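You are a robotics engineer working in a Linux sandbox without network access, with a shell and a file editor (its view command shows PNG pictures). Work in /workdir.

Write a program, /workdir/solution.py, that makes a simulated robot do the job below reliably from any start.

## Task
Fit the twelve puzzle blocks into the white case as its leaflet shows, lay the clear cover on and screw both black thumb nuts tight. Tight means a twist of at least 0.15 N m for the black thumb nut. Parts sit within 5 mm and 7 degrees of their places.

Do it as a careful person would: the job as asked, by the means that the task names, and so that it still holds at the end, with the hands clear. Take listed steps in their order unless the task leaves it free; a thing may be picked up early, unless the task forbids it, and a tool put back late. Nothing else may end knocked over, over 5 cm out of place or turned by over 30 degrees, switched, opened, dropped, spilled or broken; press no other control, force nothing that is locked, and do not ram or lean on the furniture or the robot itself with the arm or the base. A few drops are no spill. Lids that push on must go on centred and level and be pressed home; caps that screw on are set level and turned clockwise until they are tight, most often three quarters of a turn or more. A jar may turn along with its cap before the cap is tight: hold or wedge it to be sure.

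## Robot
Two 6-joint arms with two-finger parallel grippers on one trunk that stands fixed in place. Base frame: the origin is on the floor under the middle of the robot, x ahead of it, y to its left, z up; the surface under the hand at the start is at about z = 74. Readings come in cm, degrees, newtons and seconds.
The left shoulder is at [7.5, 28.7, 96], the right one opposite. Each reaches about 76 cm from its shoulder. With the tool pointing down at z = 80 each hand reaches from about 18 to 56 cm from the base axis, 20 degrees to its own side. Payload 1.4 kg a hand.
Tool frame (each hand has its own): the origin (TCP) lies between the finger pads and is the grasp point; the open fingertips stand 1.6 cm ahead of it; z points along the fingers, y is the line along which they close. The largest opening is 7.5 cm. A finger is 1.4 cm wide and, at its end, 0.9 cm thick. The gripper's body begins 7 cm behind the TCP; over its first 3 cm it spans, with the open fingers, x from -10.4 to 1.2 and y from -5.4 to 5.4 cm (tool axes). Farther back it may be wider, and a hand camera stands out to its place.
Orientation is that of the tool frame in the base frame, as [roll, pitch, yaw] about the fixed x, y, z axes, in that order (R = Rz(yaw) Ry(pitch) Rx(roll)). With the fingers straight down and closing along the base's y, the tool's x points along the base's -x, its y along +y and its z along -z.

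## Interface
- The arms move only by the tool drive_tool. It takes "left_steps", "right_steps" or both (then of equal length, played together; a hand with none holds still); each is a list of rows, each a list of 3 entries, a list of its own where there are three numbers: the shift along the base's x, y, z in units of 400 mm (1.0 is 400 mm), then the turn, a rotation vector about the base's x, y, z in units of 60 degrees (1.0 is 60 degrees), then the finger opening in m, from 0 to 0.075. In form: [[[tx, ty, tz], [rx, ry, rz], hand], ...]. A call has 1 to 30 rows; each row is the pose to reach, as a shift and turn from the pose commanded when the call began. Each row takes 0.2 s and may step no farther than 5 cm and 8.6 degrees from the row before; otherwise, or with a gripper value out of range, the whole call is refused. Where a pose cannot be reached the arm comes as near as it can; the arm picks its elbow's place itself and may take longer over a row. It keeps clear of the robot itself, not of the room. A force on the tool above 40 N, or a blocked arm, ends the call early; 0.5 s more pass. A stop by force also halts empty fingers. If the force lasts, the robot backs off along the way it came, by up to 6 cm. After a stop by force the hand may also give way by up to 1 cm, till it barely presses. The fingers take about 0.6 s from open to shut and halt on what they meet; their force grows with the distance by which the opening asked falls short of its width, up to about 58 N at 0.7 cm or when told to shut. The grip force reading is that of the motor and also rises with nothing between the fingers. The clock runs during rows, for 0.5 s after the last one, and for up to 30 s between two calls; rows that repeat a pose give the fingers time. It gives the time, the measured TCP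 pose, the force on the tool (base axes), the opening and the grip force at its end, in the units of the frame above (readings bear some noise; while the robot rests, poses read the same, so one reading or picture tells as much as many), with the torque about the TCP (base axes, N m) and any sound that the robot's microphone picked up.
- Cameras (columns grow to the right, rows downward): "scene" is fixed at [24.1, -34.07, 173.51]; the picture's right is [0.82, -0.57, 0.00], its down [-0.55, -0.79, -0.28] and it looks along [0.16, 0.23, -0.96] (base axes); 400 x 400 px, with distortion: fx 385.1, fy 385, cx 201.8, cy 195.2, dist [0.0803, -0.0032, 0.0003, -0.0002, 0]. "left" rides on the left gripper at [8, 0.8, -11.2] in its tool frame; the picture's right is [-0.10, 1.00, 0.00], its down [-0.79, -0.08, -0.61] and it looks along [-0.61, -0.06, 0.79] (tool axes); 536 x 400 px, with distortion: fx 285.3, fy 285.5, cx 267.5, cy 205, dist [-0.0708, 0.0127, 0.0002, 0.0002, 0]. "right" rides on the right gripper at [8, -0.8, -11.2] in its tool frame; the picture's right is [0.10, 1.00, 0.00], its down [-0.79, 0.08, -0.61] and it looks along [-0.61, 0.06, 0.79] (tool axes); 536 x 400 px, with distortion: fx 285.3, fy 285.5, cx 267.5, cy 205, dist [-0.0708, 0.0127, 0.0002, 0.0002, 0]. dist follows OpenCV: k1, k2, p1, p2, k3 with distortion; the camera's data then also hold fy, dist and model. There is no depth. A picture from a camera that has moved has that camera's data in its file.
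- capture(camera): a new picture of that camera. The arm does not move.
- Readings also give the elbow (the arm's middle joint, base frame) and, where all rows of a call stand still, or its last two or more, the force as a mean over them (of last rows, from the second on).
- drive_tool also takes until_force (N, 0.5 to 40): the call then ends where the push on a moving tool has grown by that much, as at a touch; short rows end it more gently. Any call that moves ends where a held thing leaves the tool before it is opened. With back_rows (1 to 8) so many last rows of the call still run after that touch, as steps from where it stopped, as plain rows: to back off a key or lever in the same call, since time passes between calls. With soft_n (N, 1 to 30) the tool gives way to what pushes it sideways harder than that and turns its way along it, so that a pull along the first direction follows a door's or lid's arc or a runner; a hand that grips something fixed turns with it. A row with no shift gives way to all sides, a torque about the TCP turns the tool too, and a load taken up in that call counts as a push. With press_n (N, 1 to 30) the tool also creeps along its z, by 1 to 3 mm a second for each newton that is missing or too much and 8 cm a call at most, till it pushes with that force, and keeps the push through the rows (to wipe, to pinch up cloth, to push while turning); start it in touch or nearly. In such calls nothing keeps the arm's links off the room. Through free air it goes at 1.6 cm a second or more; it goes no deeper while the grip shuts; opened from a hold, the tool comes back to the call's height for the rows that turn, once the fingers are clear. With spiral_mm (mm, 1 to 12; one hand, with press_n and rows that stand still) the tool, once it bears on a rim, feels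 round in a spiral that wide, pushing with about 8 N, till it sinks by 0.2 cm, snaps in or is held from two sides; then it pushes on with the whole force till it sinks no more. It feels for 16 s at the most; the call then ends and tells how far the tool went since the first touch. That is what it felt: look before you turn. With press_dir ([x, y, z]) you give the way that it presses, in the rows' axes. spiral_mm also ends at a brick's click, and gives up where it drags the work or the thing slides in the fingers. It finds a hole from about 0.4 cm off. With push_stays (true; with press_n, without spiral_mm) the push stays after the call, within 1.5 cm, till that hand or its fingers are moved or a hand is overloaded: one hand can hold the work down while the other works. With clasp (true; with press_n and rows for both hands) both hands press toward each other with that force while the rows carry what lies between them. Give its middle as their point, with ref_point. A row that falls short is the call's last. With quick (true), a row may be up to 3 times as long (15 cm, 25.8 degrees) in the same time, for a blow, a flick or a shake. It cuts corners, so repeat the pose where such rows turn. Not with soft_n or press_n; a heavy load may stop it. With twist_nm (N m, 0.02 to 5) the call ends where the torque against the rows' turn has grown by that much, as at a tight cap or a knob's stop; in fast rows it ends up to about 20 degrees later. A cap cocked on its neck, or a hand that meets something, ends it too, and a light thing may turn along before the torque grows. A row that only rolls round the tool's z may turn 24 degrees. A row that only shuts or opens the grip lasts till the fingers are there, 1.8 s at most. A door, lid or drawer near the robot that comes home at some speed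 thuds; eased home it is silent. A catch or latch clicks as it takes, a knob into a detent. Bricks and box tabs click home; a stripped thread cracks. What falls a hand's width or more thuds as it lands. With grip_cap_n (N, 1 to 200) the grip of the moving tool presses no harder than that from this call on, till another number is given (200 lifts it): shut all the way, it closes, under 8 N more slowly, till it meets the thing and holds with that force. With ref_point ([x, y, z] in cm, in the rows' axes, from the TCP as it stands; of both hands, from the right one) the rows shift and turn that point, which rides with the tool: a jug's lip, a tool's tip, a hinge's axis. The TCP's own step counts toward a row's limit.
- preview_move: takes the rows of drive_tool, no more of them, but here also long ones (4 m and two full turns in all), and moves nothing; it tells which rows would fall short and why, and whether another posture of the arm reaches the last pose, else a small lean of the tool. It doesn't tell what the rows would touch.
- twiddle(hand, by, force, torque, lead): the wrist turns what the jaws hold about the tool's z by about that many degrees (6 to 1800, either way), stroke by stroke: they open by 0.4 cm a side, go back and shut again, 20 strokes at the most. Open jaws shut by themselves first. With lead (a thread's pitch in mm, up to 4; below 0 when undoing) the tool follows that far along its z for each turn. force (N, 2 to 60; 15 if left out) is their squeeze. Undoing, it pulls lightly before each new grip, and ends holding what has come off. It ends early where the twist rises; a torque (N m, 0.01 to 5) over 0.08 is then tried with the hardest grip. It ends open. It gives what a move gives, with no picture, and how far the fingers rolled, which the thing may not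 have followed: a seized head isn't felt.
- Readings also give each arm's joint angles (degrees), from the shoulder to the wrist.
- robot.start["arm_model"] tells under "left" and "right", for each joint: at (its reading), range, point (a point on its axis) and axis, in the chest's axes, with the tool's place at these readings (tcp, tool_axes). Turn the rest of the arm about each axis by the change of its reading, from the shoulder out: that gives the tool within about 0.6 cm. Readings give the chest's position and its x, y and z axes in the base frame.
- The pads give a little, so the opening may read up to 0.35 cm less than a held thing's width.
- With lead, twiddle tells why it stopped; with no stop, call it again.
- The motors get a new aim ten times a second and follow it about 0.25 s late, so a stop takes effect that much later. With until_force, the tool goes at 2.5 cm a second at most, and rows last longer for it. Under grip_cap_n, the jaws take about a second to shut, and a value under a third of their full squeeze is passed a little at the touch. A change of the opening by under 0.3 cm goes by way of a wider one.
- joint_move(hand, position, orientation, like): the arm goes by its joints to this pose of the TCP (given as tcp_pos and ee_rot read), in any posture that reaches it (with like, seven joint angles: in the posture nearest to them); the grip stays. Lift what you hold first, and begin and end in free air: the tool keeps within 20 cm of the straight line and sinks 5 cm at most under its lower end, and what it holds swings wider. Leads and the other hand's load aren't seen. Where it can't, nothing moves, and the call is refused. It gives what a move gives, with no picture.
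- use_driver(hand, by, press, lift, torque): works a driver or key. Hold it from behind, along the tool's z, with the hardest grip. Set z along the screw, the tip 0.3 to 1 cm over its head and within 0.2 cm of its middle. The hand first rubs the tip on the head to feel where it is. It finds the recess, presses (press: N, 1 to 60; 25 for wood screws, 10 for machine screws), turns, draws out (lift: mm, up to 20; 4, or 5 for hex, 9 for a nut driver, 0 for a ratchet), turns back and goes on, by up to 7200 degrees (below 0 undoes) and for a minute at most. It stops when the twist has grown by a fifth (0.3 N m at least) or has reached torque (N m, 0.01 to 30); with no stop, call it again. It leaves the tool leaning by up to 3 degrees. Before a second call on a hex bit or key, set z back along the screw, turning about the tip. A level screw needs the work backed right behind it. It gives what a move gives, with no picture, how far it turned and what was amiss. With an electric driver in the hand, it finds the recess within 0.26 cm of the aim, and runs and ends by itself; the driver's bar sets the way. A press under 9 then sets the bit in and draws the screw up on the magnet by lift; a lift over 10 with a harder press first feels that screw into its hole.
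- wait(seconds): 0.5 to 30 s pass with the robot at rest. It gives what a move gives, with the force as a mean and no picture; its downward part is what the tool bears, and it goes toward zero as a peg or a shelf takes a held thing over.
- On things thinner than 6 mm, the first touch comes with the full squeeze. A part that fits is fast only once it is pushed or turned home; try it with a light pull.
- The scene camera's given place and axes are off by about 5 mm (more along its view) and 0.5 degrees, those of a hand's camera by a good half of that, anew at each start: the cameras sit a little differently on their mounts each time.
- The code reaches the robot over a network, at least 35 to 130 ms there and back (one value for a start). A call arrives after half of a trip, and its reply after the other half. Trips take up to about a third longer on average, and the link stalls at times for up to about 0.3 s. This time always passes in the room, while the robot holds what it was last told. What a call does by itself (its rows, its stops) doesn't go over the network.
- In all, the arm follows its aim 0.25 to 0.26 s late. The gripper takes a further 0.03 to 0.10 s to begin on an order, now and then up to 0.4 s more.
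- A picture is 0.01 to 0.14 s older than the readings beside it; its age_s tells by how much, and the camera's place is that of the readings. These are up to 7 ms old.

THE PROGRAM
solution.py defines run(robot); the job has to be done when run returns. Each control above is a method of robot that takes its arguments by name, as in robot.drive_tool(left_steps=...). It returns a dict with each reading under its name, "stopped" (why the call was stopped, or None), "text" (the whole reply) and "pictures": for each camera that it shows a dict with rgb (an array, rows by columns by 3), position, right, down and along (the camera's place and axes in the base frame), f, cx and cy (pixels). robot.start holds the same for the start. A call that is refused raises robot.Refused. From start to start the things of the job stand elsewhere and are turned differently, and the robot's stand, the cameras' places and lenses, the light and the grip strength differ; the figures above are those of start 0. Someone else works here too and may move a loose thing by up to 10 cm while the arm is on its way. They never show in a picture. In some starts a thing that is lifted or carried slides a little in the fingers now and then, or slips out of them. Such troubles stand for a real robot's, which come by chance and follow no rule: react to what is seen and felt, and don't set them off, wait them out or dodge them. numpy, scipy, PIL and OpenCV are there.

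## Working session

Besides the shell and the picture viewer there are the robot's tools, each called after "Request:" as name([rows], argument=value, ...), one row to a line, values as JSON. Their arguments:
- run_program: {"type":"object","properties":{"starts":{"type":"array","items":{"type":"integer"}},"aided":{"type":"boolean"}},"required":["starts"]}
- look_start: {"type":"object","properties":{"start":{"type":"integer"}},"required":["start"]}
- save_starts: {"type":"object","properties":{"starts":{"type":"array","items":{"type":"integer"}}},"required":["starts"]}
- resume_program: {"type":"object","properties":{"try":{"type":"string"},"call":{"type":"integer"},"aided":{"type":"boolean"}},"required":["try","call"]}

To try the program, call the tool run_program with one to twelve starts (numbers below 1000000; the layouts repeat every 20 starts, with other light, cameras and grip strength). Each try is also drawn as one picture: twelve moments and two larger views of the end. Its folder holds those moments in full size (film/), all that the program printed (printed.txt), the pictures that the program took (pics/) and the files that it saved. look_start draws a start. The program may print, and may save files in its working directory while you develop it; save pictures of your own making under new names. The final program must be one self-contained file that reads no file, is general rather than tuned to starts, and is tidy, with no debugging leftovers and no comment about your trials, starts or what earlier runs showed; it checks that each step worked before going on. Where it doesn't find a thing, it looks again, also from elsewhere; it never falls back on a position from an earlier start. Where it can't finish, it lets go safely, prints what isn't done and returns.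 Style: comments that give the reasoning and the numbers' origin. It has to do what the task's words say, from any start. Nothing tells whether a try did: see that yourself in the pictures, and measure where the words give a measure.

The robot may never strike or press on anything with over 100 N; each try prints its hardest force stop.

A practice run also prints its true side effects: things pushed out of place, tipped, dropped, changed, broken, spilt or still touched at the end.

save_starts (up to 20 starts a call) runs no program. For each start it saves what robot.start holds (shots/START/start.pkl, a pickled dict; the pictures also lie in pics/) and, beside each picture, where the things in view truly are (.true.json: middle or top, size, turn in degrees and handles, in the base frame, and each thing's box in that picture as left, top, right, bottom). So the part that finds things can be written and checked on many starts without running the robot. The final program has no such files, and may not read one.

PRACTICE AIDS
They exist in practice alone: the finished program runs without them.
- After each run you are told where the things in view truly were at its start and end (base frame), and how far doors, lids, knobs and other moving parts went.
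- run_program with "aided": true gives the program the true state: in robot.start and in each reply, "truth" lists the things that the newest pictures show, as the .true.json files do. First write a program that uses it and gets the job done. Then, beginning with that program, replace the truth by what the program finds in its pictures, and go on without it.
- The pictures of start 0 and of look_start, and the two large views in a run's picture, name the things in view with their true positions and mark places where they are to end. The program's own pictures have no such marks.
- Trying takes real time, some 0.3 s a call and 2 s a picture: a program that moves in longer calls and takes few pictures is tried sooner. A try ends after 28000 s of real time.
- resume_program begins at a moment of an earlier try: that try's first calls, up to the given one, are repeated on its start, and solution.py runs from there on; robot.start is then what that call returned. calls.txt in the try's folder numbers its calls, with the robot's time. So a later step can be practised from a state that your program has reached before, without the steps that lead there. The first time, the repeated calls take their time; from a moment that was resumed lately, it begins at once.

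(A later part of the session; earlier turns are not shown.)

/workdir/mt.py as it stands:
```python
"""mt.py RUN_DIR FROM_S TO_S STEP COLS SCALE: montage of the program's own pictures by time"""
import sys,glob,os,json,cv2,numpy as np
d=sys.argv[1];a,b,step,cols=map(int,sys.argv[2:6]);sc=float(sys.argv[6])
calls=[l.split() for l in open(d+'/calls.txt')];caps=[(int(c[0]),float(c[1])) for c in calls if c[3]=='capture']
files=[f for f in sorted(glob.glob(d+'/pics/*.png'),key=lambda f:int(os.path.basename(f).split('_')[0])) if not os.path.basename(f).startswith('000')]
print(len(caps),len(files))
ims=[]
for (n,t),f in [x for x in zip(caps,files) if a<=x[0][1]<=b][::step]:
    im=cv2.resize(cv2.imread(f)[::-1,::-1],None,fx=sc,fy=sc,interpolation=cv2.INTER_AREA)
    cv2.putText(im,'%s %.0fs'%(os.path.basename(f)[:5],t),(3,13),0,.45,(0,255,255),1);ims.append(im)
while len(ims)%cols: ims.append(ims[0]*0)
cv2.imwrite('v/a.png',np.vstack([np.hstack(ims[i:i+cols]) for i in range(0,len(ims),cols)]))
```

Request:
run_program(starts=[176,196,158,159,160,163,164,166,168,171,173,175])

```text
start 176: the program ran to its end; ended at 1385 s after 691 calls; force stops 0; side effects: none; picture: runs/037_start176/film.png
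truly, at the start (base frame, cm): puzzle case middle [40.0, 5.3, 75.9], turned -91.0 degrees; straight puzzle block middle [56.7, 35.5, 74.9], turned 75.0 degrees; squat puzzle block middle [34.7, 27.2, 74.9], turned -115.0 degrees; branched puzzle block middle [64.2, -24.0, 74.9], turned -75.0 degrees; corner puzzle block middle [53.1, -15.5, 74.9], turned 23.0 degrees; elbow puzzle block middle [54.2, -23.8, 74.9], turned -13.0 degrees; cross puzzle block middle [50.6, 21.8, 74.9], turned 140.0 degrees; forked puzzle block middle [44.0, -12.6, 74.9], turned 18.0 degrees; zigzag puzzle block middle [42.6, 27.3, 74.9], turned 97.0 degrees; arch puzzle block middle [35.8, -12.8, 74.9], turned 64.0 degrees; hammer puzzle block middle [53.1, 29.1, 74.9], turned 88.0 degrees; stair puzzle block middle [40.0, 20.5, 74.9], turned -90.0 degrees; stepped puzzle block middle [42.7, -24.6, 74.9], turned 148.0 degrees; window cover middle [55.6, 2.8, 75.1], turned -93.0 degrees; black thumb nut middle [70.6, 30.8, 74.7], turned 144.0 degrees; black thumb nut middle [39.5, 34.2, 74.7], turned 67.0 degrees
truly, at the end (base frame, cm): puzzle case middle [39.9, 5.1, 75.9], turned -92.0 degrees; straight puzzle block middle [41.0, 12.3, 75.4], turned 88.0 degrees; squat puzzle block middle [42.5, 9.9, 75.4], turned -91.0 degrees; branched puzzle block middle [43.1, 5.0, 75.4], turned -92.0 degrees; corner puzzle block middle [42.1, -0.6, 75.4], turned -91.0 degrees; elbow puzzle block middle [41.5, 1.9, 75.4], turned -92.0 degrees; cross puzzle block middle [40.9, 7.4, 75.4], turned 88.0 degrees; forked puzzle block middle [39.2, 4.3, 75.4], turned -92.0 degrees; zigzag puzzle block middle [39.1, 1.2, 75.4], turned 88.0 degrees; arch puzzle block middle [37.4, -1.2, 75.4], turned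 -91.0 degrees; hammer puzzle block middle [37.8, 10.8, 75.4], turned -91.0 degrees; stair puzzle block middle [37.7, 7.6, 75.4], turned -92.0 degrees; stepped puzzle block middle [36.8, 3.6, 75.4], turned -92.0 degrees; window cover middle [39.9, 5.2, 77.5], turned 88.0 degrees; black thumb nut middle [40.2, 14.9, 77.5], turned 114.0 degrees; black thumb nut middle [39.7, -4.7, 77.5], turned -168.0 degrees

start 196: the program ran to its end; ended at 1558 s after 768 calls; force stops 0; side effects: none; picture: runs/037_start196/film.png
truly, at the start (base frame, cm): puzzle case middle [40.0, 5.3, 75.9], turned -91.0 degrees; straight puzzle block middle [56.7, 35.5, 74.9], turned 75.0 degrees; squat puzzle block middle [34.7, 27.2, 74.9], turned -115.0 degrees; branched puzzle block middle [64.2, -24.0, 74.9], turned -75.0 degrees; corner puzzle block middle [53.1, -15.5, 74.9], turned 23.0 degrees; elbow puzzle block middle [54.2, -23.8, 74.9], turned -13.0 degrees; cross puzzle block middle [50.6, 21.8, 74.9], turned 140.0 degrees; forked puzzle block middle [44.0, -12.6, 74.9], turned 18.0 degrees; zigzag puzzle block middle [42.6, 27.3, 74.9], turned 97.0 degrees; arch puzzle block middle [35.8, -12.8, 74.9], turned 64.0 degrees; hammer puzzle block middle [53.1, 29.1, 74.9], turned 88.0 degrees; stair puzzle block middle [40.0, 20.5, 74.9], turned -90.0 degrees; stepped puzzle block middle [42.7, -24.6, 74.9], turned 148.0 degrees; window cover middle [55.6, 2.8, 75.1], turned -93.0 degrees; black thumb nut middle [70.6, 30.8, 74.7], turned 144.0 degrees; black thumb nut middle [39.5, 34.2, 74.7], turned 67.0 degrees
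truly, at the end (base frame, cm): puzzle case middle [39.6, 5.0, 75.9], turned -91.0 degrees; straight puzzle block middle [40.6, 12.2, 75.4], turned 88.0 degrees; squat puzzle block middle [42.1, 9.8, 75.4], turned -92.0 degrees; branched puzzle block middle [42.8, 4.9, 75.4], turned -91.0 degrees; corner puzzle block middle [41.9, -0.7, 75.4], turned -92.0 degrees; elbow puzzle block middle [41.2, 1.7, 75.4], turned -92.0 degrees; cross puzzle block middle [40.4, 7.5, 75.4], turned 89.0 degrees; forked puzzle block middle [38.8, 4.3, 75.4], turned -90.0 degrees; zigzag puzzle block middle [38.9, 1.1, 75.4], turned 88.0 degrees; arch puzzle block middle [37.1, -1.3, 75.4], turned -91.0 degrees; hammer puzzle block middle [37.4, 10.7, 75.4], turned -92.0 degrees; stair puzzle block middle [37.3, 7.6, 75.4], turned -91.0 degrees; stepped puzzle block middle [36.5, 3.4, 75.4], turned -90.0 degrees; window cover middle [39.5, 5.1, 77.5], turned 88.0 degrees; black thumb nut middle [39.9, 14.8, 77.5], turned 116.0 degrees; black thumb nut middle [39.4, -4.8, 77.5], turned -170.0 degrees
Held up, as the right hand could not be lined up.

start 158: the program ran to its end; ended at 1326 s after 661 calls; force stops 0; side effects: none; picture: runs/037_start158/film.png
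truly, at the start (base frame, cm): puzzle case middle [34.1, -0.5, 75.9], turned -94.0 degrees; straight puzzle block middle [40.7, 18.0, 74.9], turned 0.0 degrees; squat puzzle block middle [32.2, 15.8, 74.9], turned -136.0 degrees; branched puzzle block middle [56.1, -19.3, 74.9], turned 99.0 degrees; corner puzzle block middle [42.5, -31.2, 74.9], turned -19.0 degrees; elbow puzzle block middle [59.7, -29.1, 74.9], turned 132.0 degrees; cross puzzle block middle [39.1, 29.6, 74.9], turned -7.0 degrees; forked puzzle block middle [38.9, -19.8, 74.9], turned -70.0 degrees; zigzag puzzle block middle [49.6, 27.6, 74.9], turned -31.0 degrees; arch puzzle block middle [50.1, -24.8, 74.9], turned -166.0 degrees; hammer puzzle block middle [54.6, 16.1, 74.9], turned 72.0 degrees; stair puzzle block middle [27.7, 30.6, 74.9], turned 167.0 degrees; stepped puzzle block middle [47.2, -17.2, 74.9], turned 168.0 degrees; window cover middle [49.0, -0.8, 75.1], turned -91.0 degrees; black thumb nut middle [35.9, 23.7, 74.7], turned 158.0 degrees; black thumb nut middle [60.1, 28.9, 74.7], turned 46.0 degrees
truly, at the end (base frame, cm): puzzle case middle [34.1, -0.6, 75.9], turned -94.0 degrees; straight puzzle block middle [35.3, 6.5, 75.4], turned 86.0 degrees; squat puzzle block middle [36.7, 4.0, 75.4], turned -93.0 degrees; branched puzzle block middle [37.2, -0.8, 75.4], turned -94.0 degrees; corner puzzle block middle [36.1, -6.4, 75.4], turned -93.0 degrees; elbow puzzle block middle [35.5, -4.0, 75.4], turned -93.0 degrees; cross puzzle block middle [35.0, 1.7, 75.4], turned 87.0 degrees; forked puzzle block middle [33.3, -1.4, 75.4], turned -93.0 degrees; zigzag puzzle block middle [33.0, -4.5, 75.4], turned -94.0 degrees; arch puzzle block middle [31.2, -6.8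, 75.4], turned -92.0 degrees; hammer puzzle block middle [32.0, 5.1, 75.4], turned -94.0 degrees; stair puzzle block middle [31.9, 1.8, 75.4], turned -94.0 degrees; stepped puzzle block middle [30.7, -2.1, 75.4], turned -94.0 degrees; window cover middle [34.0, -0.7, 77.5], turned -94.0 degrees; black thumb nut middle [33.4, -10.4, 77.5], turned -108.0 degrees; black thumb nut middle [34.7, 9.1, 77.5], turned 135.0 degrees
Held up, as the V is not where it was.

start 159: the program ran to its end; ended at 1491 s after 732 calls; force stops 0; side effects: none; picture: runs/037_start159/film.png
truly, at the start (base frame, cm): puzzle case middle [39.9, -11.1, 75.9], turned -87.0 degrees; straight puzzle block middle [69.2, 16.7, 74.9], turned 31.0 degrees; squat puzzle block middle [44.3, 13.7, 74.9], turned 132.0 degrees; branched puzzle block middle [57.6, -31.0, 74.9], turned 101.0 degrees; corner puzzle block middle [58.1, -41.6, 74.9], turned -83.0 degrees; elbow puzzle block middle [36.8, -44.4, 74.9], turned -95.0 degrees; cross puzzle block middle [51.3, 13.8, 74.9], turned 173.0 degrees; forked puzzle block middle [40.4, -30.6, 74.9], turned 84.0 degrees; zigzag puzzle block middle [46.5, 5.1, 74.9], turned -7.0 degrees; arch puzzle block middle [48.6, -41.6, 74.9], turned -66.0 degrees; hammer puzzle block middle [34.1, 15.4, 74.9], turned -96.0 degrees; stair puzzle block middle [37.4, 5.6, 74.9], turned -75.0 degrees; stepped puzzle block middle [48.9, -29.4, 74.9], turned 87.0 degrees; window cover middle [56.3, -11.1, 75.1], turned 91.0 degrees; black thumb nut middle [59.0, 5.3, 74.7], turned -37.0 degrees; black thumb nut middle [53.7, 6.9, 74.7], turned -25.0 degrees
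truly, at the end (base frame, cm): puzzle case middle [39.8, -11.0, 75.9], turned -86.0 degrees; straight puzzle block middle [40.1, -3.8, 75.4], turned -86.0 degrees; squat puzzle block middle [41.7, -6.1, 75.4], turned -86.0 degrees; branched puzzle block middle [42.9, -10.9, 75.4], turned -86.0 degrees; corner puzzle block middle [42.6, -16.5, 75.4], turned -86.0 degrees; elbow puzzle block middle [41.6, -14.1, 75.4], turned -85.0 degrees; cross puzzle block middle [40.4, -8.7, 75.4], turned -86.0 degrees; forked puzzle block middle [39.1, -11.9, 75.4], turned -86.0 degrees; zigzag puzzle block middle [39.3, -15.0, 75.4], turned 94.0 degrees; arch puzzle block middle [37.8, -17.5, 75.4], turned -85.0 degrees; hammer puzzle block middle [36.9, -5.7, 75.4], turned -86.0 degrees; stair puzzle block middle [37.2, -8.8, 75.4], turned -88.0 degrees; stepped puzzle block middle [36.8, -12.8, 75.4], turned -86.0 degrees; window cover middle [39.8, -11.0, 77.5], turned -86.0 degrees; black thumb nut middle [39.1, -1.2, 77.5], turned -22.0 degrees; black thumb nut middle [40.4, -20.7, 77.5], turned -48.0 degrees
Held up, as the left arm was stopped (stopped in row 17 (left hand): the held thing left the tool; the commanded pose is now the measured one).

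start 160: the program ran to its end; ended at 1381 s after 676 calls; force stops 0; side effects: none; picture: runs/037_start160/film.png
truly, at the start (base frame, cm): puzzle case middle [42.4, -3.0, 75.9], turned -90.0 degrees; straight puzzle block middle [34.3, 18.0, 74.9], turned -169.0 degrees; squat puzzle block middle [50.6, 23.9, 74.9], turned 44.0 degrees; branched puzzle block middle [60.0, -23.0, 74.9], turned -90.0 degrees; corner puzzle block middle [52.9, -25.6, 74.9], turned -140.0 degrees; elbow puzzle block middle [63.6, -32.2, 74.9], turned 55.0 degrees; cross puzzle block middle [67.7, 21.1, 74.9], turned -7.0 degrees; forked puzzle block middle [43.6, -26.0, 74.9], turned -97.0 degrees; zigzag puzzle block middle [57.5, 10.5, 74.9], turned 19.0 degrees; arch puzzle block middle [45.6, -36.4, 74.9], turned 175.0 degrees; hammer puzzle block middle [40.4, 16.0, 74.9], turned -91.0 degrees; stair puzzle block middle [36.2, 27.3, 74.9], turned 60.0 degrees; stepped puzzle block middle [36.7, -34.7, 74.9], turned 168.0 degrees; window cover middle [56.5, -6.0, 75.1], turned -90.0 degrees; black thumb nut middle [33.6, 10.8, 74.7], turned 175.0 degrees; black thumb nut middle [59.9, 19.2, 74.7], turned -135.0 degrees
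truly, at the end (base frame, cm): puzzle case middle [42.2, -3.4, 75.9], turned -93.0 degrees; straight puzzle block middle [43.3, 3.8, 75.4], turned -94.0 degrees; squat puzzle block middle [44.7, 1.3, 75.4], turned -94.0 degrees; branched puzzle block middle [45.2, -3.6, 75.4], turned -93.0 degrees; corner puzzle block middle [44.2, -9.2, 75.4], turned -93.0 degrees; elbow puzzle block middle [43.5, -6.7, 75.4], turned -93.0 degrees; cross puzzle block middle [43.0, -1.0, 75.4], turned -94.0 degrees; forked puzzle block middle [41.3, -4.2, 75.4], turned -92.0 degrees; zigzag puzzle block middle [41.2, -7.4, 75.4], turned 87.0 degrees; arch puzzle block middle [39.4, -9.7, 75.4], turned -93.0 degrees; hammer puzzle block middle [40.0, 2.4, 75.4], turned -93.0 degrees; stair puzzle block middle [39.9, -0.9, 75.4], turned -94.0 degrees; stepped puzzle block middle [38.9, -4.9, 75.4], turned -92.0 degrees; window cover middle [42.1, -3.5, 77.5], turned -93.0 degrees; black thumb nut middle [41.6, -13.2, 77.5], turned 149.0 degrees; black thumb nut middle [42.7, 6.4, 77.5], turned -14.0 degrees

start 163: the program ran to its end; ended at 1618 s after 795 calls; force stops 0; side effects: none; picture: runs/037_start163/film.png
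truly, at the start (base frame, cm): puzzle case middle [40.0, 3.8, 75.9], turned -88.0 degrees; straight puzzle block middle [70.4, 32.3, 74.9], turned 61.0 degrees; squat puzzle block middle [33.7, 19.7, 74.9], turned -4.0 degrees; branched puzzle block middle [46.4, -26.7, 74.9], turned -122.0 degrees; corner puzzle block middle [31.4, -18.2, 74.9], turned -34.0 degrees; elbow puzzle block middle [68.7, -24.6, 74.9], turned -81.0 degrees; cross puzzle block middle [49.2, 33.9, 74.9], turned -103.0 degrees; forked puzzle block middle [40.1, -12.3, 74.9], turned -178.0 degrees; zigzag puzzle block middle [49.4, 22.3, 74.9], turned -42.0 degrees; arch puzzle block middle [39.3, -19.1, 74.9], turned 174.0 degrees; hammer puzzle block middle [58.0, 30.9, 74.9], turned 100.0 degrees; stair puzzle block middle [39.8, 23.9, 74.9], turned -84.0 degrees; stepped puzzle block middle [48.7, -17.4, 74.9], turned -96.0 degrees; window cover middle [54.5, 0.1, 75.1], turned -81.0 degrees; black thumb nut middle [39.7, 30.9, 74.7], turned -13.0 degrees; black thumb nut middle [41.0, 36.6, 74.7], turned 120.0 degrees
truly, at the end (base frame, cm): puzzle case middle [39.3, 3.4, 75.9], turned -86.0 degrees; straight puzzle block middle [39.6, 10.8, 75.4], turned -86.0 degrees; squat puzzle block middle [41.3, 8.6, 75.4], turned -86.0 degrees; branched puzzle block middle [42.4, 3.8, 75.4], turned -85.0 degrees; corner puzzle block middle [42.0, -2.0, 75.4], turned -86.0 degrees; elbow puzzle block middle [41.1, 0.4, 75.4], turned -87.0 degrees; cross puzzle block middle [39.9, 6.0, 75.4], turned -175.0 degrees; forked puzzle block middle [38.7, 2.5, 75.4], turned -86.0 degrees; zigzag puzzle block middle [38.8, -0.6, 75.4], turned -86.0 degrees; arch puzzle block middle [37.3, -3.1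, 75.4], turned -88.0 degrees; hammer puzzle block middle [36.5, 8.9, 75.4], turned -86.0 degrees; stair puzzle block middle [36.8, 5.8, 75.4], turned -86.0 degrees; stepped puzzle block middle [36.3, 1.7, 75.4], turned -87.0 degrees; window cover middle [39.3, 3.4, 77.5], turned -86.0 degrees; black thumb nut middle [40.0, -6.3, 77.5], turned -94.0 degrees; black thumb nut middle [38.6, 13.2, 77.5], turned 101.0 degrees
Held up, as the I is not where it was.

start 164: the program ran to its end; ended at 1643 s after 799 calls; force stops 0; side effects: none; picture: runs/037_start164/film.png
truly, at the start (base frame, cm): puzzle case middle [41.6, -6.9, 75.9], turned -88.0 degrees; straight puzzle block middle [71.9, 21.2, 74.9], turned -100.0 degrees; squat puzzle block middle [36.9, 26.7, 74.9], turned 145.0 degrees; branched puzzle block middle [60.6, -21.9, 74.9], turned -81.0 degrees; corner puzzle block middle [52.7, -35.3, 74.9], turned -50.0 degrees; elbow puzzle block middle [61.1, -35.2, 74.9], turned -171.0 degrees; cross puzzle block middle [45.8, 15.8, 74.9], turned -4.0 degrees; forked puzzle block middle [39.7, -25.3, 74.9], turned 155.0 degrees; zigzag puzzle block middle [53.2, 15.3, 74.9], turned -120.0 degrees; arch puzzle block middle [43.2, -34.4, 74.9], turned 48.0 degrees; hammer puzzle block middle [44.0, 25.6, 74.9], turned 97.0 degrees; stair puzzle block middle [38.6, 10.2, 74.9], turned 102.0 degrees; stepped puzzle block middle [52.2, -24.1, 74.9], turned 105.0 degrees; window cover middle [55.2, -5.2, 75.1], turned -92.0 degrees; black thumb nut middle [64.1, 26.4, 74.7], turned 62.0 degrees; black thumb nut middle [60.6, 20.9, 74.7], turned -122.0 degrees
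truly, at the end (base frame, cm): puzzle case middle [41.3, -7.2, 75.9], turned -90.0 degrees; straight puzzle block middle [42.1, -0.1, 75.4], turned -91.0 degrees; squat puzzle block middle [43.6, -2.5, 75.4], turned -90.0 degrees; branched puzzle block middle [44.4, -7.3, 75.4], turned -91.0 degrees; corner puzzle block middle [43.5, -12.9, 75.4], turned -90.0 degrees; elbow puzzle block middle [42.7, -10.5, 75.4], turned -90.0 degrees; cross puzzle block middle [42.1, -5.0, 75.4], turned 89.0 degrees; forked puzzle block middle [40.4, -8.2, 75.4], turned -91.0 degrees; zigzag puzzle block middle [40.4, -11.3, 75.4], turned -90.0 degrees; arch puzzle block middle [38.8, -13.7, 75.4], turned -90.0 degrees; hammer puzzle block middle [38.9, -1.7, 75.4], turned -90.0 degrees; stair puzzle block middle [38.9, -5.0, 75.4], turned -91.0 degrees; stepped puzzle block middle [38.0, -9.0, 75.4], turned -91.0 degrees; window cover middle [41.2, -7.2, 77.5], turned -91.0 degrees; black thumb nut middle [41.3, 2.6, 77.5], turned -142.0 degrees; black thumb nut middle [41.2, -17.0, 77.5], turned -54.0 degrees
Held up, as the V is not where it was.
Held up, as the right hand could not be lined up.

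start 166: the program ran to its end; ended at 1369 s after 681 calls; force stops 0; side effects: none; picture: runs/037_start166/film.png
truly, at the start (base frame, cm): puzzle case middle [29.5, -11.2, 75.9], turned -89.0 degrees; straight puzzle block middle [42.5, 8.0, 74.9], turned 41.0 degrees; squat puzzle block middle [33.6, 19.6, 74.9], turned 73.0 degrees; branched puzzle block middle [50.8, -29.1, 74.9], turned -84.0 degrees; corner puzzle block middle [55.6, -39.5, 74.9], turned 64.0 degrees; elbow puzzle block middle [44.5, -37.5, 74.9], turned -99.0 degrees; cross puzzle block middle [43.3, 22.4, 74.9], turned 87.0 degrees; forked puzzle block middle [27.5, -42.5, 74.9], turned 79.0 degrees; zigzag puzzle block middle [25.2, 7.9, 74.9], turned -10.0 degrees; arch puzzle block middle [25.0, -33.0, 74.9], turned 65.0 degrees; hammer puzzle block middle [53.8, 23.3, 74.9], turned 164.0 degrees; stair puzzle block middle [58.9, 15.5, 74.9], turned 89.0 degrees; stepped puzzle block middle [35.8, -28.9, 74.9], turned -70.0 degrees; window cover middle [43.5, -10.8, 75.1], turned -94.0 degrees; black thumb nut middle [34.3, 6.1, 74.7], turned 84.0 degrees; black thumb nut middle [52.7, 15.6, 74.7], turned -174.0 degrees
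truly, at the end (base frame, cm): puzzle case middle [29.2, -11.2, 75.9], turned -88.0 degrees; straight puzzle block middle [29.8, -4.0, 75.4], turned 91.0 degrees; squat puzzle block middle [31.4, -6.4, 75.4], turned -88.0 degrees; branched puzzle block middle [32.4, -11.2, 75.4], turned -88.0 degrees; corner puzzle block middle [31.8, -16.8, 75.4], turned -88.0 degrees; elbow puzzle block middle [31.0, -14.5, 75.4], turned -88.0 degrees; cross puzzle block middle [29.9, -8.9, 75.4], turned 93.0 degrees; forked puzzle block middle [28.5, -12.1, 75.4], turned -87.0 degrees; zigzag puzzle block middle [28.7, -15.3, 75.4], turned 93.0 degrees; arch puzzle block middle [27.1, -17.8, 75.4], turned -88.0 degrees; hammer puzzle block middle [26.7, -5.7, 75.4], turned -89.0 degrees; stair puzzle block middle [26.8, -9.0, 75.4], turned -88.0 degrees; stepped puzzle block middle [26.2, -13.1, 75.4], turned -87.0 degrees; window cover middle [29.1, -11.3, 77.5], turned -88.0 degrees; black thumb nut middle [29.6, -21.0, 77.5], turned 65.0 degrees; black thumb nut middle [28.9, -1.4, 77.5], turned -12.0 degrees

start 168: the program ran to its end; ended at 1351 s after 685 calls; force stops 0; side effects: none; picture: runs/037_start168/film.png
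truly, at the start (base frame, cm): puzzle case middle [37.6, 9.6, 75.9], turned -83.0 degrees; straight puzzle block middle [68.0, 37.1, 74.9], turned 44.0 degrees; squat puzzle block middle [45.6, 30.7, 74.9], turned 89.0 degrees; branched puzzle block middle [44.5, -24.3, 74.9], turned 83.0 degrees; corner puzzle block middle [31.3, -8.5, 74.9], turned 109.0 degrees; elbow puzzle block middle [52.0, -15.2, 74.9], turned 3.0 degrees; cross puzzle block middle [40.0, 41.8, 74.9], turned -174.0 degrees; forked puzzle block middle [44.4, -8.5, 74.9], turned 2.0 degrees; zigzag puzzle block middle [31.7, 38.9, 74.9], turned -18.0 degrees; arch puzzle block middle [36.8, -22.3, 74.9], turned -155.0 degrees; hammer puzzle block middle [48.3, 37.0, 74.9], turned 158.0 degrees; stair puzzle block middle [31.0, 29.2, 74.9], turned -85.0 degrees; stepped puzzle block middle [52.5, -8.1, 74.9], turned 95.0 degrees; window cover middle [51.5, 9.0, 75.1], turned -90.0 degrees; black thumb nut middle [57.3, 35.1, 74.7], turned 4.0 degrees; black thumb nut middle [27.8, 15.2, 74.7], turned -14.0 degrees
truly, at the end (base frame, cm): puzzle case middle [38.1, 9.5, 75.9], turned -83.0 degrees; straight puzzle block middle [38.0, 16.6, 75.4], turned 97.0 degrees; squat puzzle block middle [39.9, 14.5, 75.4], turned -83.0 degrees; branched puzzle block middle [41.3, 9.9, 75.4], turned -83.0 degrees; elbow puzzle block middle [40.2, 6.5, 75.4], turned -83.0 degrees; cross puzzle block middle [38.7, 12.0, 75.4], turned -82.0 degrees; forked puzzle block middle [37.6, 8.6, 75.4], turned -82.0 degrees; hammer puzzle block middle [35.1, 14.7, 75.4], turned -83.0 degrees; stair puzzle block middle [35.5, 11.5, 75.4], turned -82.0 degrees; window cover middle [38.2, 9.6, 77.5], turned -83.0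 degrees; black thumb nut middle [36.9, 19.2, 77.5], turned 106.0 degrees; brass thumb nut middle [36.5, -28.5, 74.7], turned 0.0 degrees; clamp bar middle [44.6, -39.0, 74.4], turned -90.0 degrees; blanking block middle [44.6, -55.5, 75.2], turned 0.0 degrees; pressure gauge middle [53.0, -48.5, 77.9], turned -90.0 degrees; valve gasket middle [53.0, -38.0, 75.3], turned -90.0 degrees
Held up, as the left arm was stopped (stopped in row 20 (left hand): the held thing left the tool; the commanded pose is now the measured one).

start 171: the program ran to its end; ended at 569 s after 268 calls; force stops 0; side effects: none; picture: runs/037_start171/film.png
truly, at the start (base frame, cm): puzzle case middle [38.6, -0.8, 75.9], turned -89.0 degrees; straight puzzle block middle [69.7, 30.4, 74.9], turned -46.0 degrees; squat puzzle block middle [53.4, 16.7, 74.9], turned -3.0 degrees; branched puzzle block middle [55.2, -20.6, 74.9], turned 121.0 degrees; corner puzzle block middle [44.4, -30.9, 74.9], turned 16.0 degrees; elbow puzzle block middle [75.2, -25.5, 74.9], turned -92.0 degrees; cross puzzle block middle [36.5, 22.1, 74.9], turned -55.0 degrees; forked puzzle block middle [39.8, -17.2, 74.9], turned -178.0 degrees; zigzag puzzle block middle [45.8, 17.2, 74.9], turned 99.0 degrees; arch puzzle block middle [36.9, -24.1, 74.9], turned 97.0 degrees; hammer puzzle block middle [47.0, 24.7, 74.9], turned -100.0 degrees; stair puzzle block middle [36.9, 31.8, 74.9], turned -157.0 degrees; stepped puzzle block middle [47.0, -18.1, 74.9], turned 61.0 degrees; window cover middle [53.6, 0.5, 75.1], turned -82.0 degrees; black thumb nut middle [43.9, 33.5, 74.7], turned 135.0 degrees; brass thumb nut middle [41.5, -38.5, 74.7], turned 0.0 degrees
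truly, at the end (base frame, cm): puzzle case middle [38.6, -0.8, 75.9], turned -89.0 degrees; straight puzzle block middle [36.2, 30.0, 74.9], turned 59.0 degrees; squat puzzle block middle [53.4, 16.7, 74.9], turned -3.0 degrees; branched puzzle block middle [55.2, -20.6, 74.9], turned 121.0 degrees; corner puzzle block middle [44.4, -30.9, 74.9], turned 16.0 degrees; elbow puzzle block middle [75.2, -25.5, 74.9], turned -92.0 degrees; cross puzzle block middle [36.5, 22.1, 74.9], turned -55.0 degrees; forked puzzle block middle [39.8, -17.2, 74.9], turned -178.0 degrees; zigzag puzzle block middle [45.8, 17.2, 74.9], turned 99.0 degrees; arch puzzle block middle [36.9, -24.1, 74.9], turned 97.0 degrees; hammer puzzle block middle [47.0, 24.7, 74.9], turned -100.0 degrees; stepped puzzle block middle [47.0, -18.4, 74.9], turned 55.0 degrees; window cover middle [53.0, 2.0, 75.1], turned -82.0 degrees; brass thumb nut middle [41.5, -38.5, 74.7], turned 0.0 degrees; clamp bar middle [49.6, -49.0, 74.4], turned -90.0 degrees; valve gasket middle [58.0, -38.0, 75.3], turned -90.0 degrees
Held up, as the I is not where it was.
Held up, as the right arm fell short.
Held up, as the right arm fell short.
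Held up, as the right arm fell short.
Held up, as the right arm fell short.
Held up, as the right arm fell short.
Held up, as the right arm fell short.
Held up, as the right arm fell short.
Held up, as the right arm fell short.
Held up, as the right arm fell short.
Held up, as the right arm fell short.
Held up, as the right arm fell short.
Held up, as the right arm fell short.
Held up, as the right arm fell short.
Held up, as the right arm fell short.
Held up, as the right arm fell short.
Held up, as the right arm fell short.
Held up, as the right arm fell short.
Held up, as the right arm fell short.
Held up, as the right arm fell short.
Giving up, as a step kept failing. Not done: fit the I; fit the P; fit the V; fit the Y; fit the X; fit the L; fit the Z; fit the F; fit the T; fit the U; fit the N; fit the W; lay the cover on; screw the first nut tight; screw the second nut tight.
Withdrawing is held up, as the right arm fell short.

start 173: the program ran to its end; ended at 1521 s after 732 calls; force stops 0; side effects: none; picture: runs/037_start173/film.png
truly, at the start (base frame, cm): puzzle case middle [41.5, 9.0, 75.9], turned -90.0 degrees; straight puzzle block middle [55.5, 41.6, 74.9], turned -101.0 degrees; squat puzzle block middle [38.5, 39.3, 74.9], turned 168.0 degrees; branched puzzle block middle [57.0, -6.0, 74.9], turned -82.0 degrees; corner puzzle block middle [70.7, -18.7, 74.9], turned 105.0 degrees; elbow puzzle block middle [63.1, -17.1, 74.9], turned 98.0 degrees; cross puzzle block middle [46.5, 36.9, 74.9], turned -42.0 degrees; forked puzzle block middle [53.8, -14.8, 74.9], turned 157.0 degrees; zigzag puzzle block middle [44.1, 26.3, 74.9], turned -69.0 degrees; arch puzzle block middle [46.3, -14.4, 74.9], turned 56.0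 degrees; hammer puzzle block middle [52.0, 27.0, 74.9], turned 178.0 degrees; stair puzzle block middle [38.8, -9.6, 74.9], turned -116.0 degrees; stepped puzzle block middle [38.7, -22.4, 74.9], turned -179.0 degrees; window cover middle [56.5, 10.8, 75.1], turned -89.0 degrees; black thumb nut middle [37.9, 27.4, 74.7], turned 4.0 degrees; black thumb nut middle [67.5, 35.7, 74.7], turned -107.0 degrees
truly, at the end (base frame, cm): puzzle case middle [41.6, 8.7, 75.9], turned -90.0 degrees; straight puzzle block middle [42.5, 15.8, 75.4], turned -90.0 degrees; squat puzzle block middle [44.0, 13.5, 75.4], turned -90.0 degrees; branched puzzle block middle [44.8, 8.6, 75.4], turned -89.0 degrees; corner puzzle block middle [44.0, 3.1, 75.4], turned -90.0 degrees; elbow puzzle block middle [43.3, 5.5, 75.4], turned -90.0 degrees; cross puzzle block middle [42.5, 11.1, 75.4], turned -90.0 degrees; forked puzzle block middle [40.9, 8.0, 75.4], turned -90.0 degrees; zigzag puzzle block middle [40.9, 4.7, 75.4], turned -90.0 degrees; arch puzzle block middle [39.3, 2.4, 75.4], turned -90.0 degrees; hammer puzzle block middle [39.3, 14.3, 75.4], turned -90.0 degrees; stair puzzle block middle [39.2, 11.1, 75.4], turned -91.0 degrees; stepped puzzle block middle [38.5, 7.1, 75.4], turned -90.0 degrees; window cover middle [41.6, 8.7, 77.5], turned 90.0 degrees; black thumb nut middle [41.7, -1.1, 77.5], turned 99.0 degrees; black thumb nut middle [41.6, 18.5, 77.5], turned -70.0 degrees

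start 175: the program ran to its end; ended at 1745 s after 831 calls; force stops 0; side effects: none; picture: runs/037_start175/film.png
truly, at the start (base frame, cm): puzzle case middle [42.9, 4.6, 75.9], turned -85.0 degrees; straight puzzle block middle [72.5, 31.1, 74.9], turned -21.0 degrees; squat puzzle block middle [37.8, 37.0, 74.9], turned -111.0 degrees; branched puzzle block middle [53.8, -17.8, 74.9], turned 25.0 degrees; corner puzzle block middle [36.8, -20.9, 74.9], turned -178.0 degrees; elbow puzzle block middle [67.4, -26.1, 74.9], turned 87.0 degrees; cross puzzle block middle [41.0, 28.5, 74.9], turned -153.0 degrees; forked puzzle block middle [37.5, -11.0, 74.9], turned 84.0 degrees; zigzag puzzle block middle [51.3, 35.4, 74.9], turned 119.0 degrees; arch puzzle block middle [44.4, -15.5, 74.9], turned -85.0 degrees; hammer puzzle block middle [59.5, 33.0, 74.9], turned 67.0 degrees; stair puzzle block middle [49.5, 22.8, 74.9], turned -79.0 degrees; stepped puzzle block middle [44.9, -26.4, 74.9], turned 41.0 degrees; window cover middle [57.6, 3.1, 75.1], turned -90.0 degrees; black thumb nut middle [32.1, 4.3, 74.7], turned 138.0 degrees; black thumb nut middle [34.6, 21.1, 74.7], turned 55.0 degrees
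truly, at the end (base frame, cm): puzzle case middle [42.6, 4.5, 75.9], turned -85.0 degrees; straight puzzle block middle [42.7, 11.8, 75.4], turned 95.0 degrees; squat puzzle block middle [44.5, 9.6, 75.4], turned -86.0 degrees; branched puzzle block middle [45.8, 4.7, 75.4], turned -85.0 degrees; corner puzzle block middle [45.5, -0.9, 75.4], turned -85.0 degrees; elbow puzzle block middle [44.6, 1.4, 75.4], turned -86.0 degrees; cross puzzle block middle [43.2, 7.1, 75.4], turned -84.0 degrees; forked puzzle block middle [41.9, 3.7, 75.4], turned -85.0 degrees; zigzag puzzle block middle [42.3, 0.5, 75.4], turned 95.0 degrees; arch puzzle block middle [40.8, -2.1, 75.4], turned -85.0 degrees; hammer puzzle block middle [39.7, 10.0, 75.4], turned -85.0 degrees; stair puzzle block middle [40.1, 6.7, 75.4], turned -84.0 degrees; stepped puzzle block middle [39.6, 2.7, 75.4], turned -85.0 degrees; window cover middle [42.7, 4.6, 77.5], turned -85.0 degrees; black thumb nut middle [43.4, -5.2, 77.5], turned 115.0 degrees; black thumb nut middle [41.7, 14.3, 77.5], turned 37.0 degrees
Held up, as the N is not where it was.
```

View /workdir/runs/037_start171/film.png

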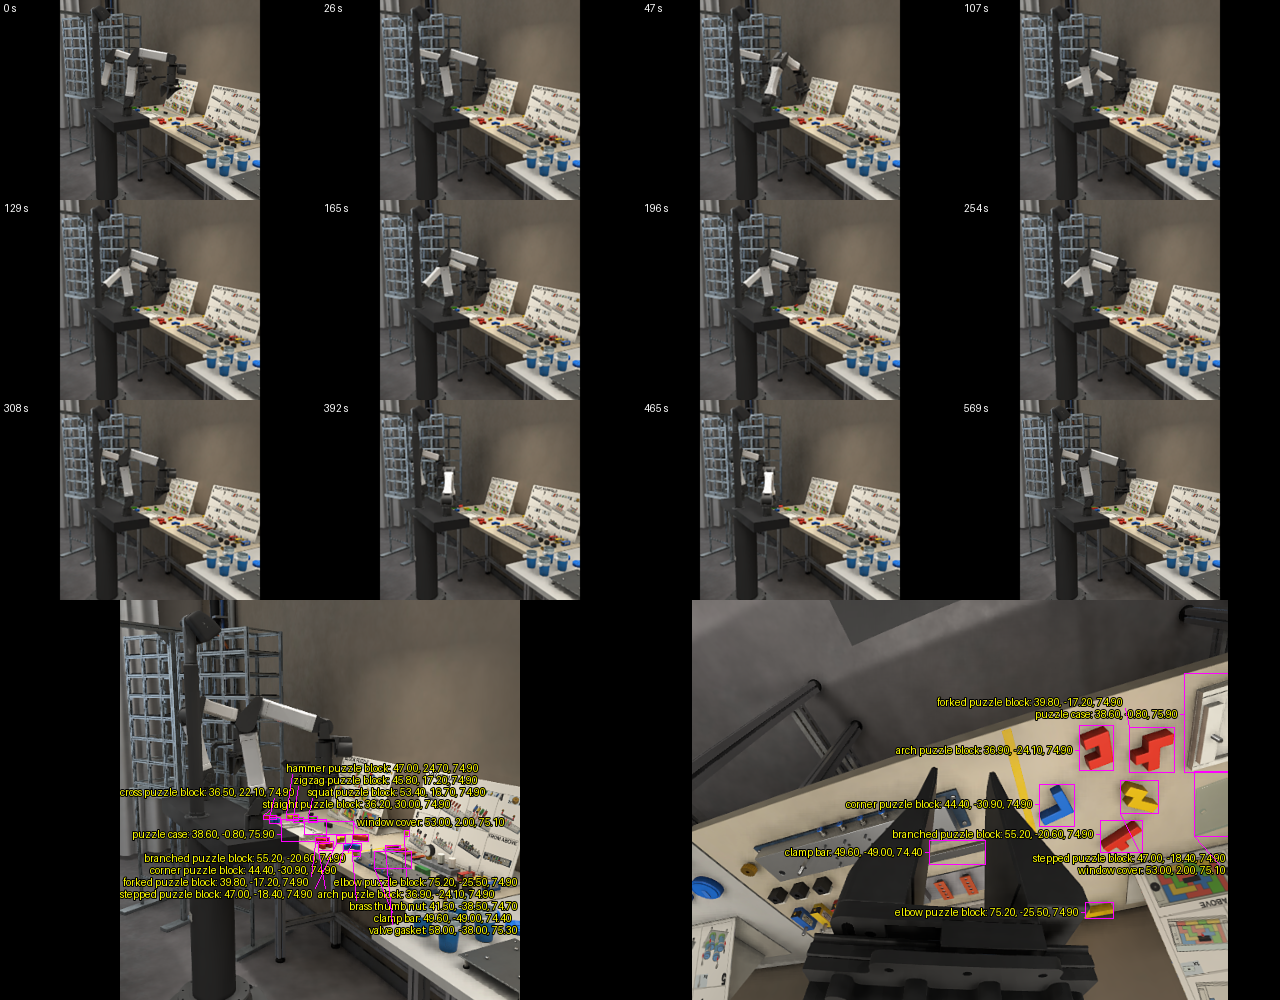

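```bash
cd /workdir; awk '{printf "%s:%s:%s ", $1,$2,substr($4,1,1)}' runs/037_start171/calls.txt | cut -c380-2900; OMP_NUM_THREADS=1 python3 mt.py runs/037_start171 50 420 3 6 0.5; sed -n '/^class Arm/,$p' s/e_arm.py | sed -n '/def follow/,/def swing/p'
```

```text
:109.8:d 41:109.9:c 42:112.4:d 43:118.0:d 44:120.0:d 45:120.1:c 46:122.4:d 47:122.4:c 48:125.3:d 49:125.4:c 50:128.5:d 51:128.6:c 52:137.5:d 53:137.5:c 54:137.8:c 55:141.1:d 56:141.1:c 57:144.1:d 58:144.2:c 59:146.8:d 60:152.4:d 61:154.4:d 62:154.5:c 63:156.9:d 64:157.0:c 65:160.4:d 66:160.5:c 67:165.2:d 68:165.3:c 69:174.5:d 70:174.6:c 71:177.6:d 72:177.7:c 73:180.6:d 74:180.7:c 75:183.7:d 76:183.8:c 77:186.1:d 78:191.7:d 79:193.7:d 80:193.8:c 81:196.4:d 82:196.5:c 83:199.7:d 84:199.8:c 85:203.5:d 86:203.6:c 87:215.8:d 88:215.8:c 89:218.8:d 90:218.9:c 91:221.9:d 92:222.0:c 93:225.0:d 94:225.9:d 95:227.6:d 96:227.6:c 97:235.9:d 98:236.0:c 99:239.1:d 100:241.2:d 101:242.2:d 102:244.4:d 103:246.4:d 104:246.5:c 105:250.6:d 106:250.6:c 107:254.0:d 108:254.1:c 109:259.1:d 110:259.2:c 111:271.1:d 112:271.2:c 113:274.2:d 114:274.2:c 115:277.2:d 116:277.3:c 117:280.2:d 118:281.2:d 119:282.8:d 120:282.9:c 121:291.0:d 122:291.1:c 123:294.1:d 124:295.9:d 125:297.2:d 126:299.4:d 127:301.4:d 128:301.6:c 129:307.6:d 130:311.7:d 131:311.8:c 132:314.5:d 133:314.6:c 134:319.1:d 135:319.2:c 136:330.1:d 137:330.1:c 138:333.3:d 139:333.4:c 140:336.5:d 141:336.6:c 142:339.6:d 143:340.6:d 144:342.2:d 145:342.2:c 146:353.1:d 147:354.9:d 148:354.9:c 149:358.0:d 150:359.2:d 151:361.2:d 152:361.3:c 153:365.4:d 154:365.5:c 155:368.6:d 156:369.7:d 157:371.7:d 158:371.8:c 159:375.5:d 160:375.6:c 161:378.7:d 162:379.9:d 163:381.9:d 164:381.9:c 165:385.9:d 166:386.0:c 167:389.1:d 168:390.1:d 169:392.1:d 170:392.1:c 171:395.7:d 172:395.8:c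 173:398.9:d 174:399.9:d 175:401.9:d 176:402.0:c 177:406.1:d 178:406.2:c 179:409.3:d 180:410.5:d 181:412.5:d 182:412.5:c 183:416.4:d 184:416.4:c 185:419.5:d 186:420.7:d 187:422.7:d 188:422.8:c 189:426.8:d 190:426.9:c 191:430.1:d 192:431.5:d 193:433.5:d 194:433.5:c 195:437.8:d 196:437.9:c 197:441.0:d 198:442.2:d 199:444.2:d 200:444.3:c 201:447.9:d 202:448.0:c 203:451.1:d 204:452.3:d 205:454.3:d 206:454.4:c 207:458.6:d 208:458.7:c 209:461.8:d 210:463.0:d 211:465.0:d 212:465.1:c 213:469.3:d 214:469.4:c 215:472.5:d 216:473.7:d 217:475.7:d 218:475.8:c 219:480.3:d 220:480.3:c 221:483.5:d 222:484.5:d 223:486.5:d 224:486.6:c 225:491.1:d 226:491.2:c 227:494.4:d 228:495.6:d 229:497.6:d 230:497.6:c 231:502.0:d 232:502.1:c 233:505.2:d 234:506.4:d 235:508.4:d 236:508.5:c 237:513.1:d 238:513.2:c 239:516.2:d 240:517.2:d 241:519.2:d 242:519.3:c 243:523.5:d 244:523.6:c 245:526.2:d 246:528.2:d 247:528.3:c 248:532.6:d 249:532.6:c 250:535.7:d 251:536.7:d 252:538.7:d 253:538.8:c 254:543.1:d 255
100 100
    def follow(self, path, opening=None, **options):
        """Drives through joint angles, and rests at the last."""
        self.play([*path, path[-1]], opening, **options)

    def line_to(self, T, step=1.0, start=None):
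        """Joint readings that take the tool to T along a straight line, step cm apart."""
        start = self.pose if start is None else start
        twist = gap(start, T)
        n = int(max(np.linalg.norm(twist[:3]), np.degrees(np.linalg.norm(twist[3:])) / 3) / step) + 1
        return [self.joints_for(nudged(start, twist * (k + 1) / n)) for k in range(n)]

    def slide(self, T, step):
        self.follow(self.line_to(T, step))

    def swing(self, T, opening=None):
```

View /workdir/v/a.png

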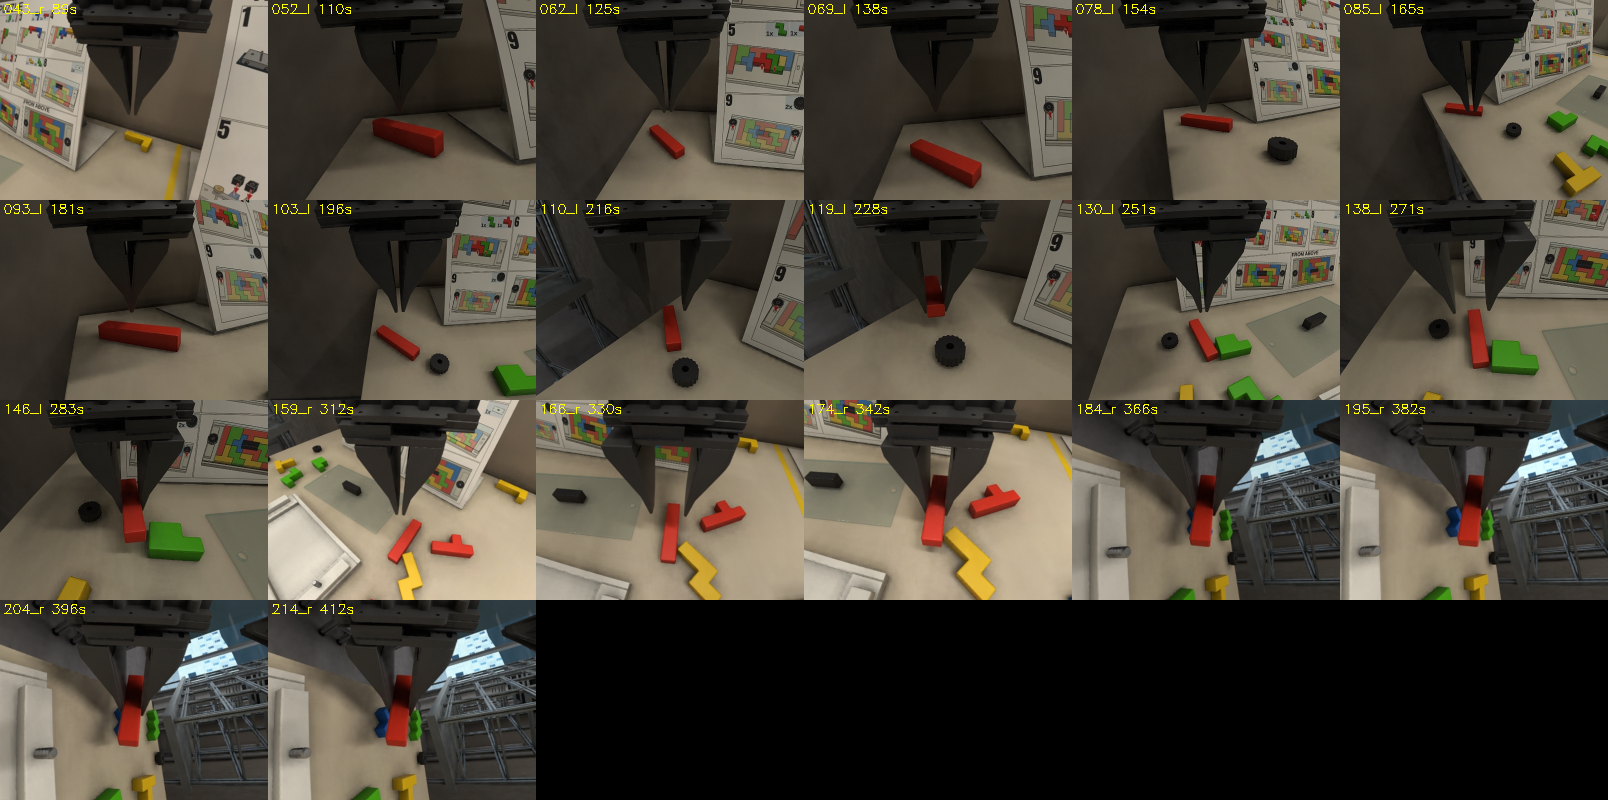

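```bash
cd /workdir; ls; wc -l s/*.py; cmp solution.py final_037.py && echo same; cat build.sh
```

```text
__pycache__
an1.py
an10.py
an11.py
an12.py
an13.py
an14.py
an2.py
an3.py
an4.py
an5.py
an5b.py
an6.py
an7.py
an8.py
an9.py
bench.pkl
build.sh
dbg.py
dev.py
e41.py
e42.py
e43.py
ed.py
fin.py
final_031.py
final_033.py
final_037.py
fing.pkl
lg.py
mkstate.py
mock.py
mont.py
mt.py
nts.py
pics
rows.pkl
runs
s
s_bak0
s_bak1
s_bak10
s_bak11
s_bak12
s_bak13
s_bak14
s_bak15
s_bak2
s_bak3
s_bak4
s_bak5
s_bak6
s_bak7
s_bak8
s_bak9
shots
solution.py
src
start0
t1.py
t10.py
t11.py
t12.py
t13.py
t14.py
t15.py
t16.py
t17.py
t18.py
t19.py
t1b.py
t2.py
t20.py
t21.py
t22.py
t23.py
t24.py
t25.py
t26.py
t27.py
t28.py
t29.py
t3.py
t30.py
t31.py
t32.py
t33.py
t34.py
t35.py
t36.py
t37.py
t38.py
t39.py
t3b.py
t4.py
t40.py
t41.py
t42.py
t43.py
t44.py
t45.py
t46.py
t47.py
t48.py
t49.py
t5.py
t50.py
t6.py
t7.py
t8.py
t9.py
tape.pkl
tr.py
v
x
   171 s/a_geom.py
   219 s/b_shapes.py
   393 s/c_vision.py
   457 s/d_world.py
   179 s/e_arm.py
   430 s/f_plan.py
   355 s/g_job.py
   231 s/h_job.py
  2435 total
same
#!/bin/bash
# build.sh [experiment.py...]: solution.py = parts + wrapper + experiments; without arguments the final file
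cd /workdir
if [ -n "$1" ]; then cat s/?_*.py dev.py "$@" > solution.py
else cat s/?_*.py | grep -vE '^\s*(note\(|note_|dump\()' | sed -e :a -e '/^\n*$/{$d;N;ba' -e '}' > solution.py; fi
python3 -m py_compile solution.py && wc -l solution.py
```

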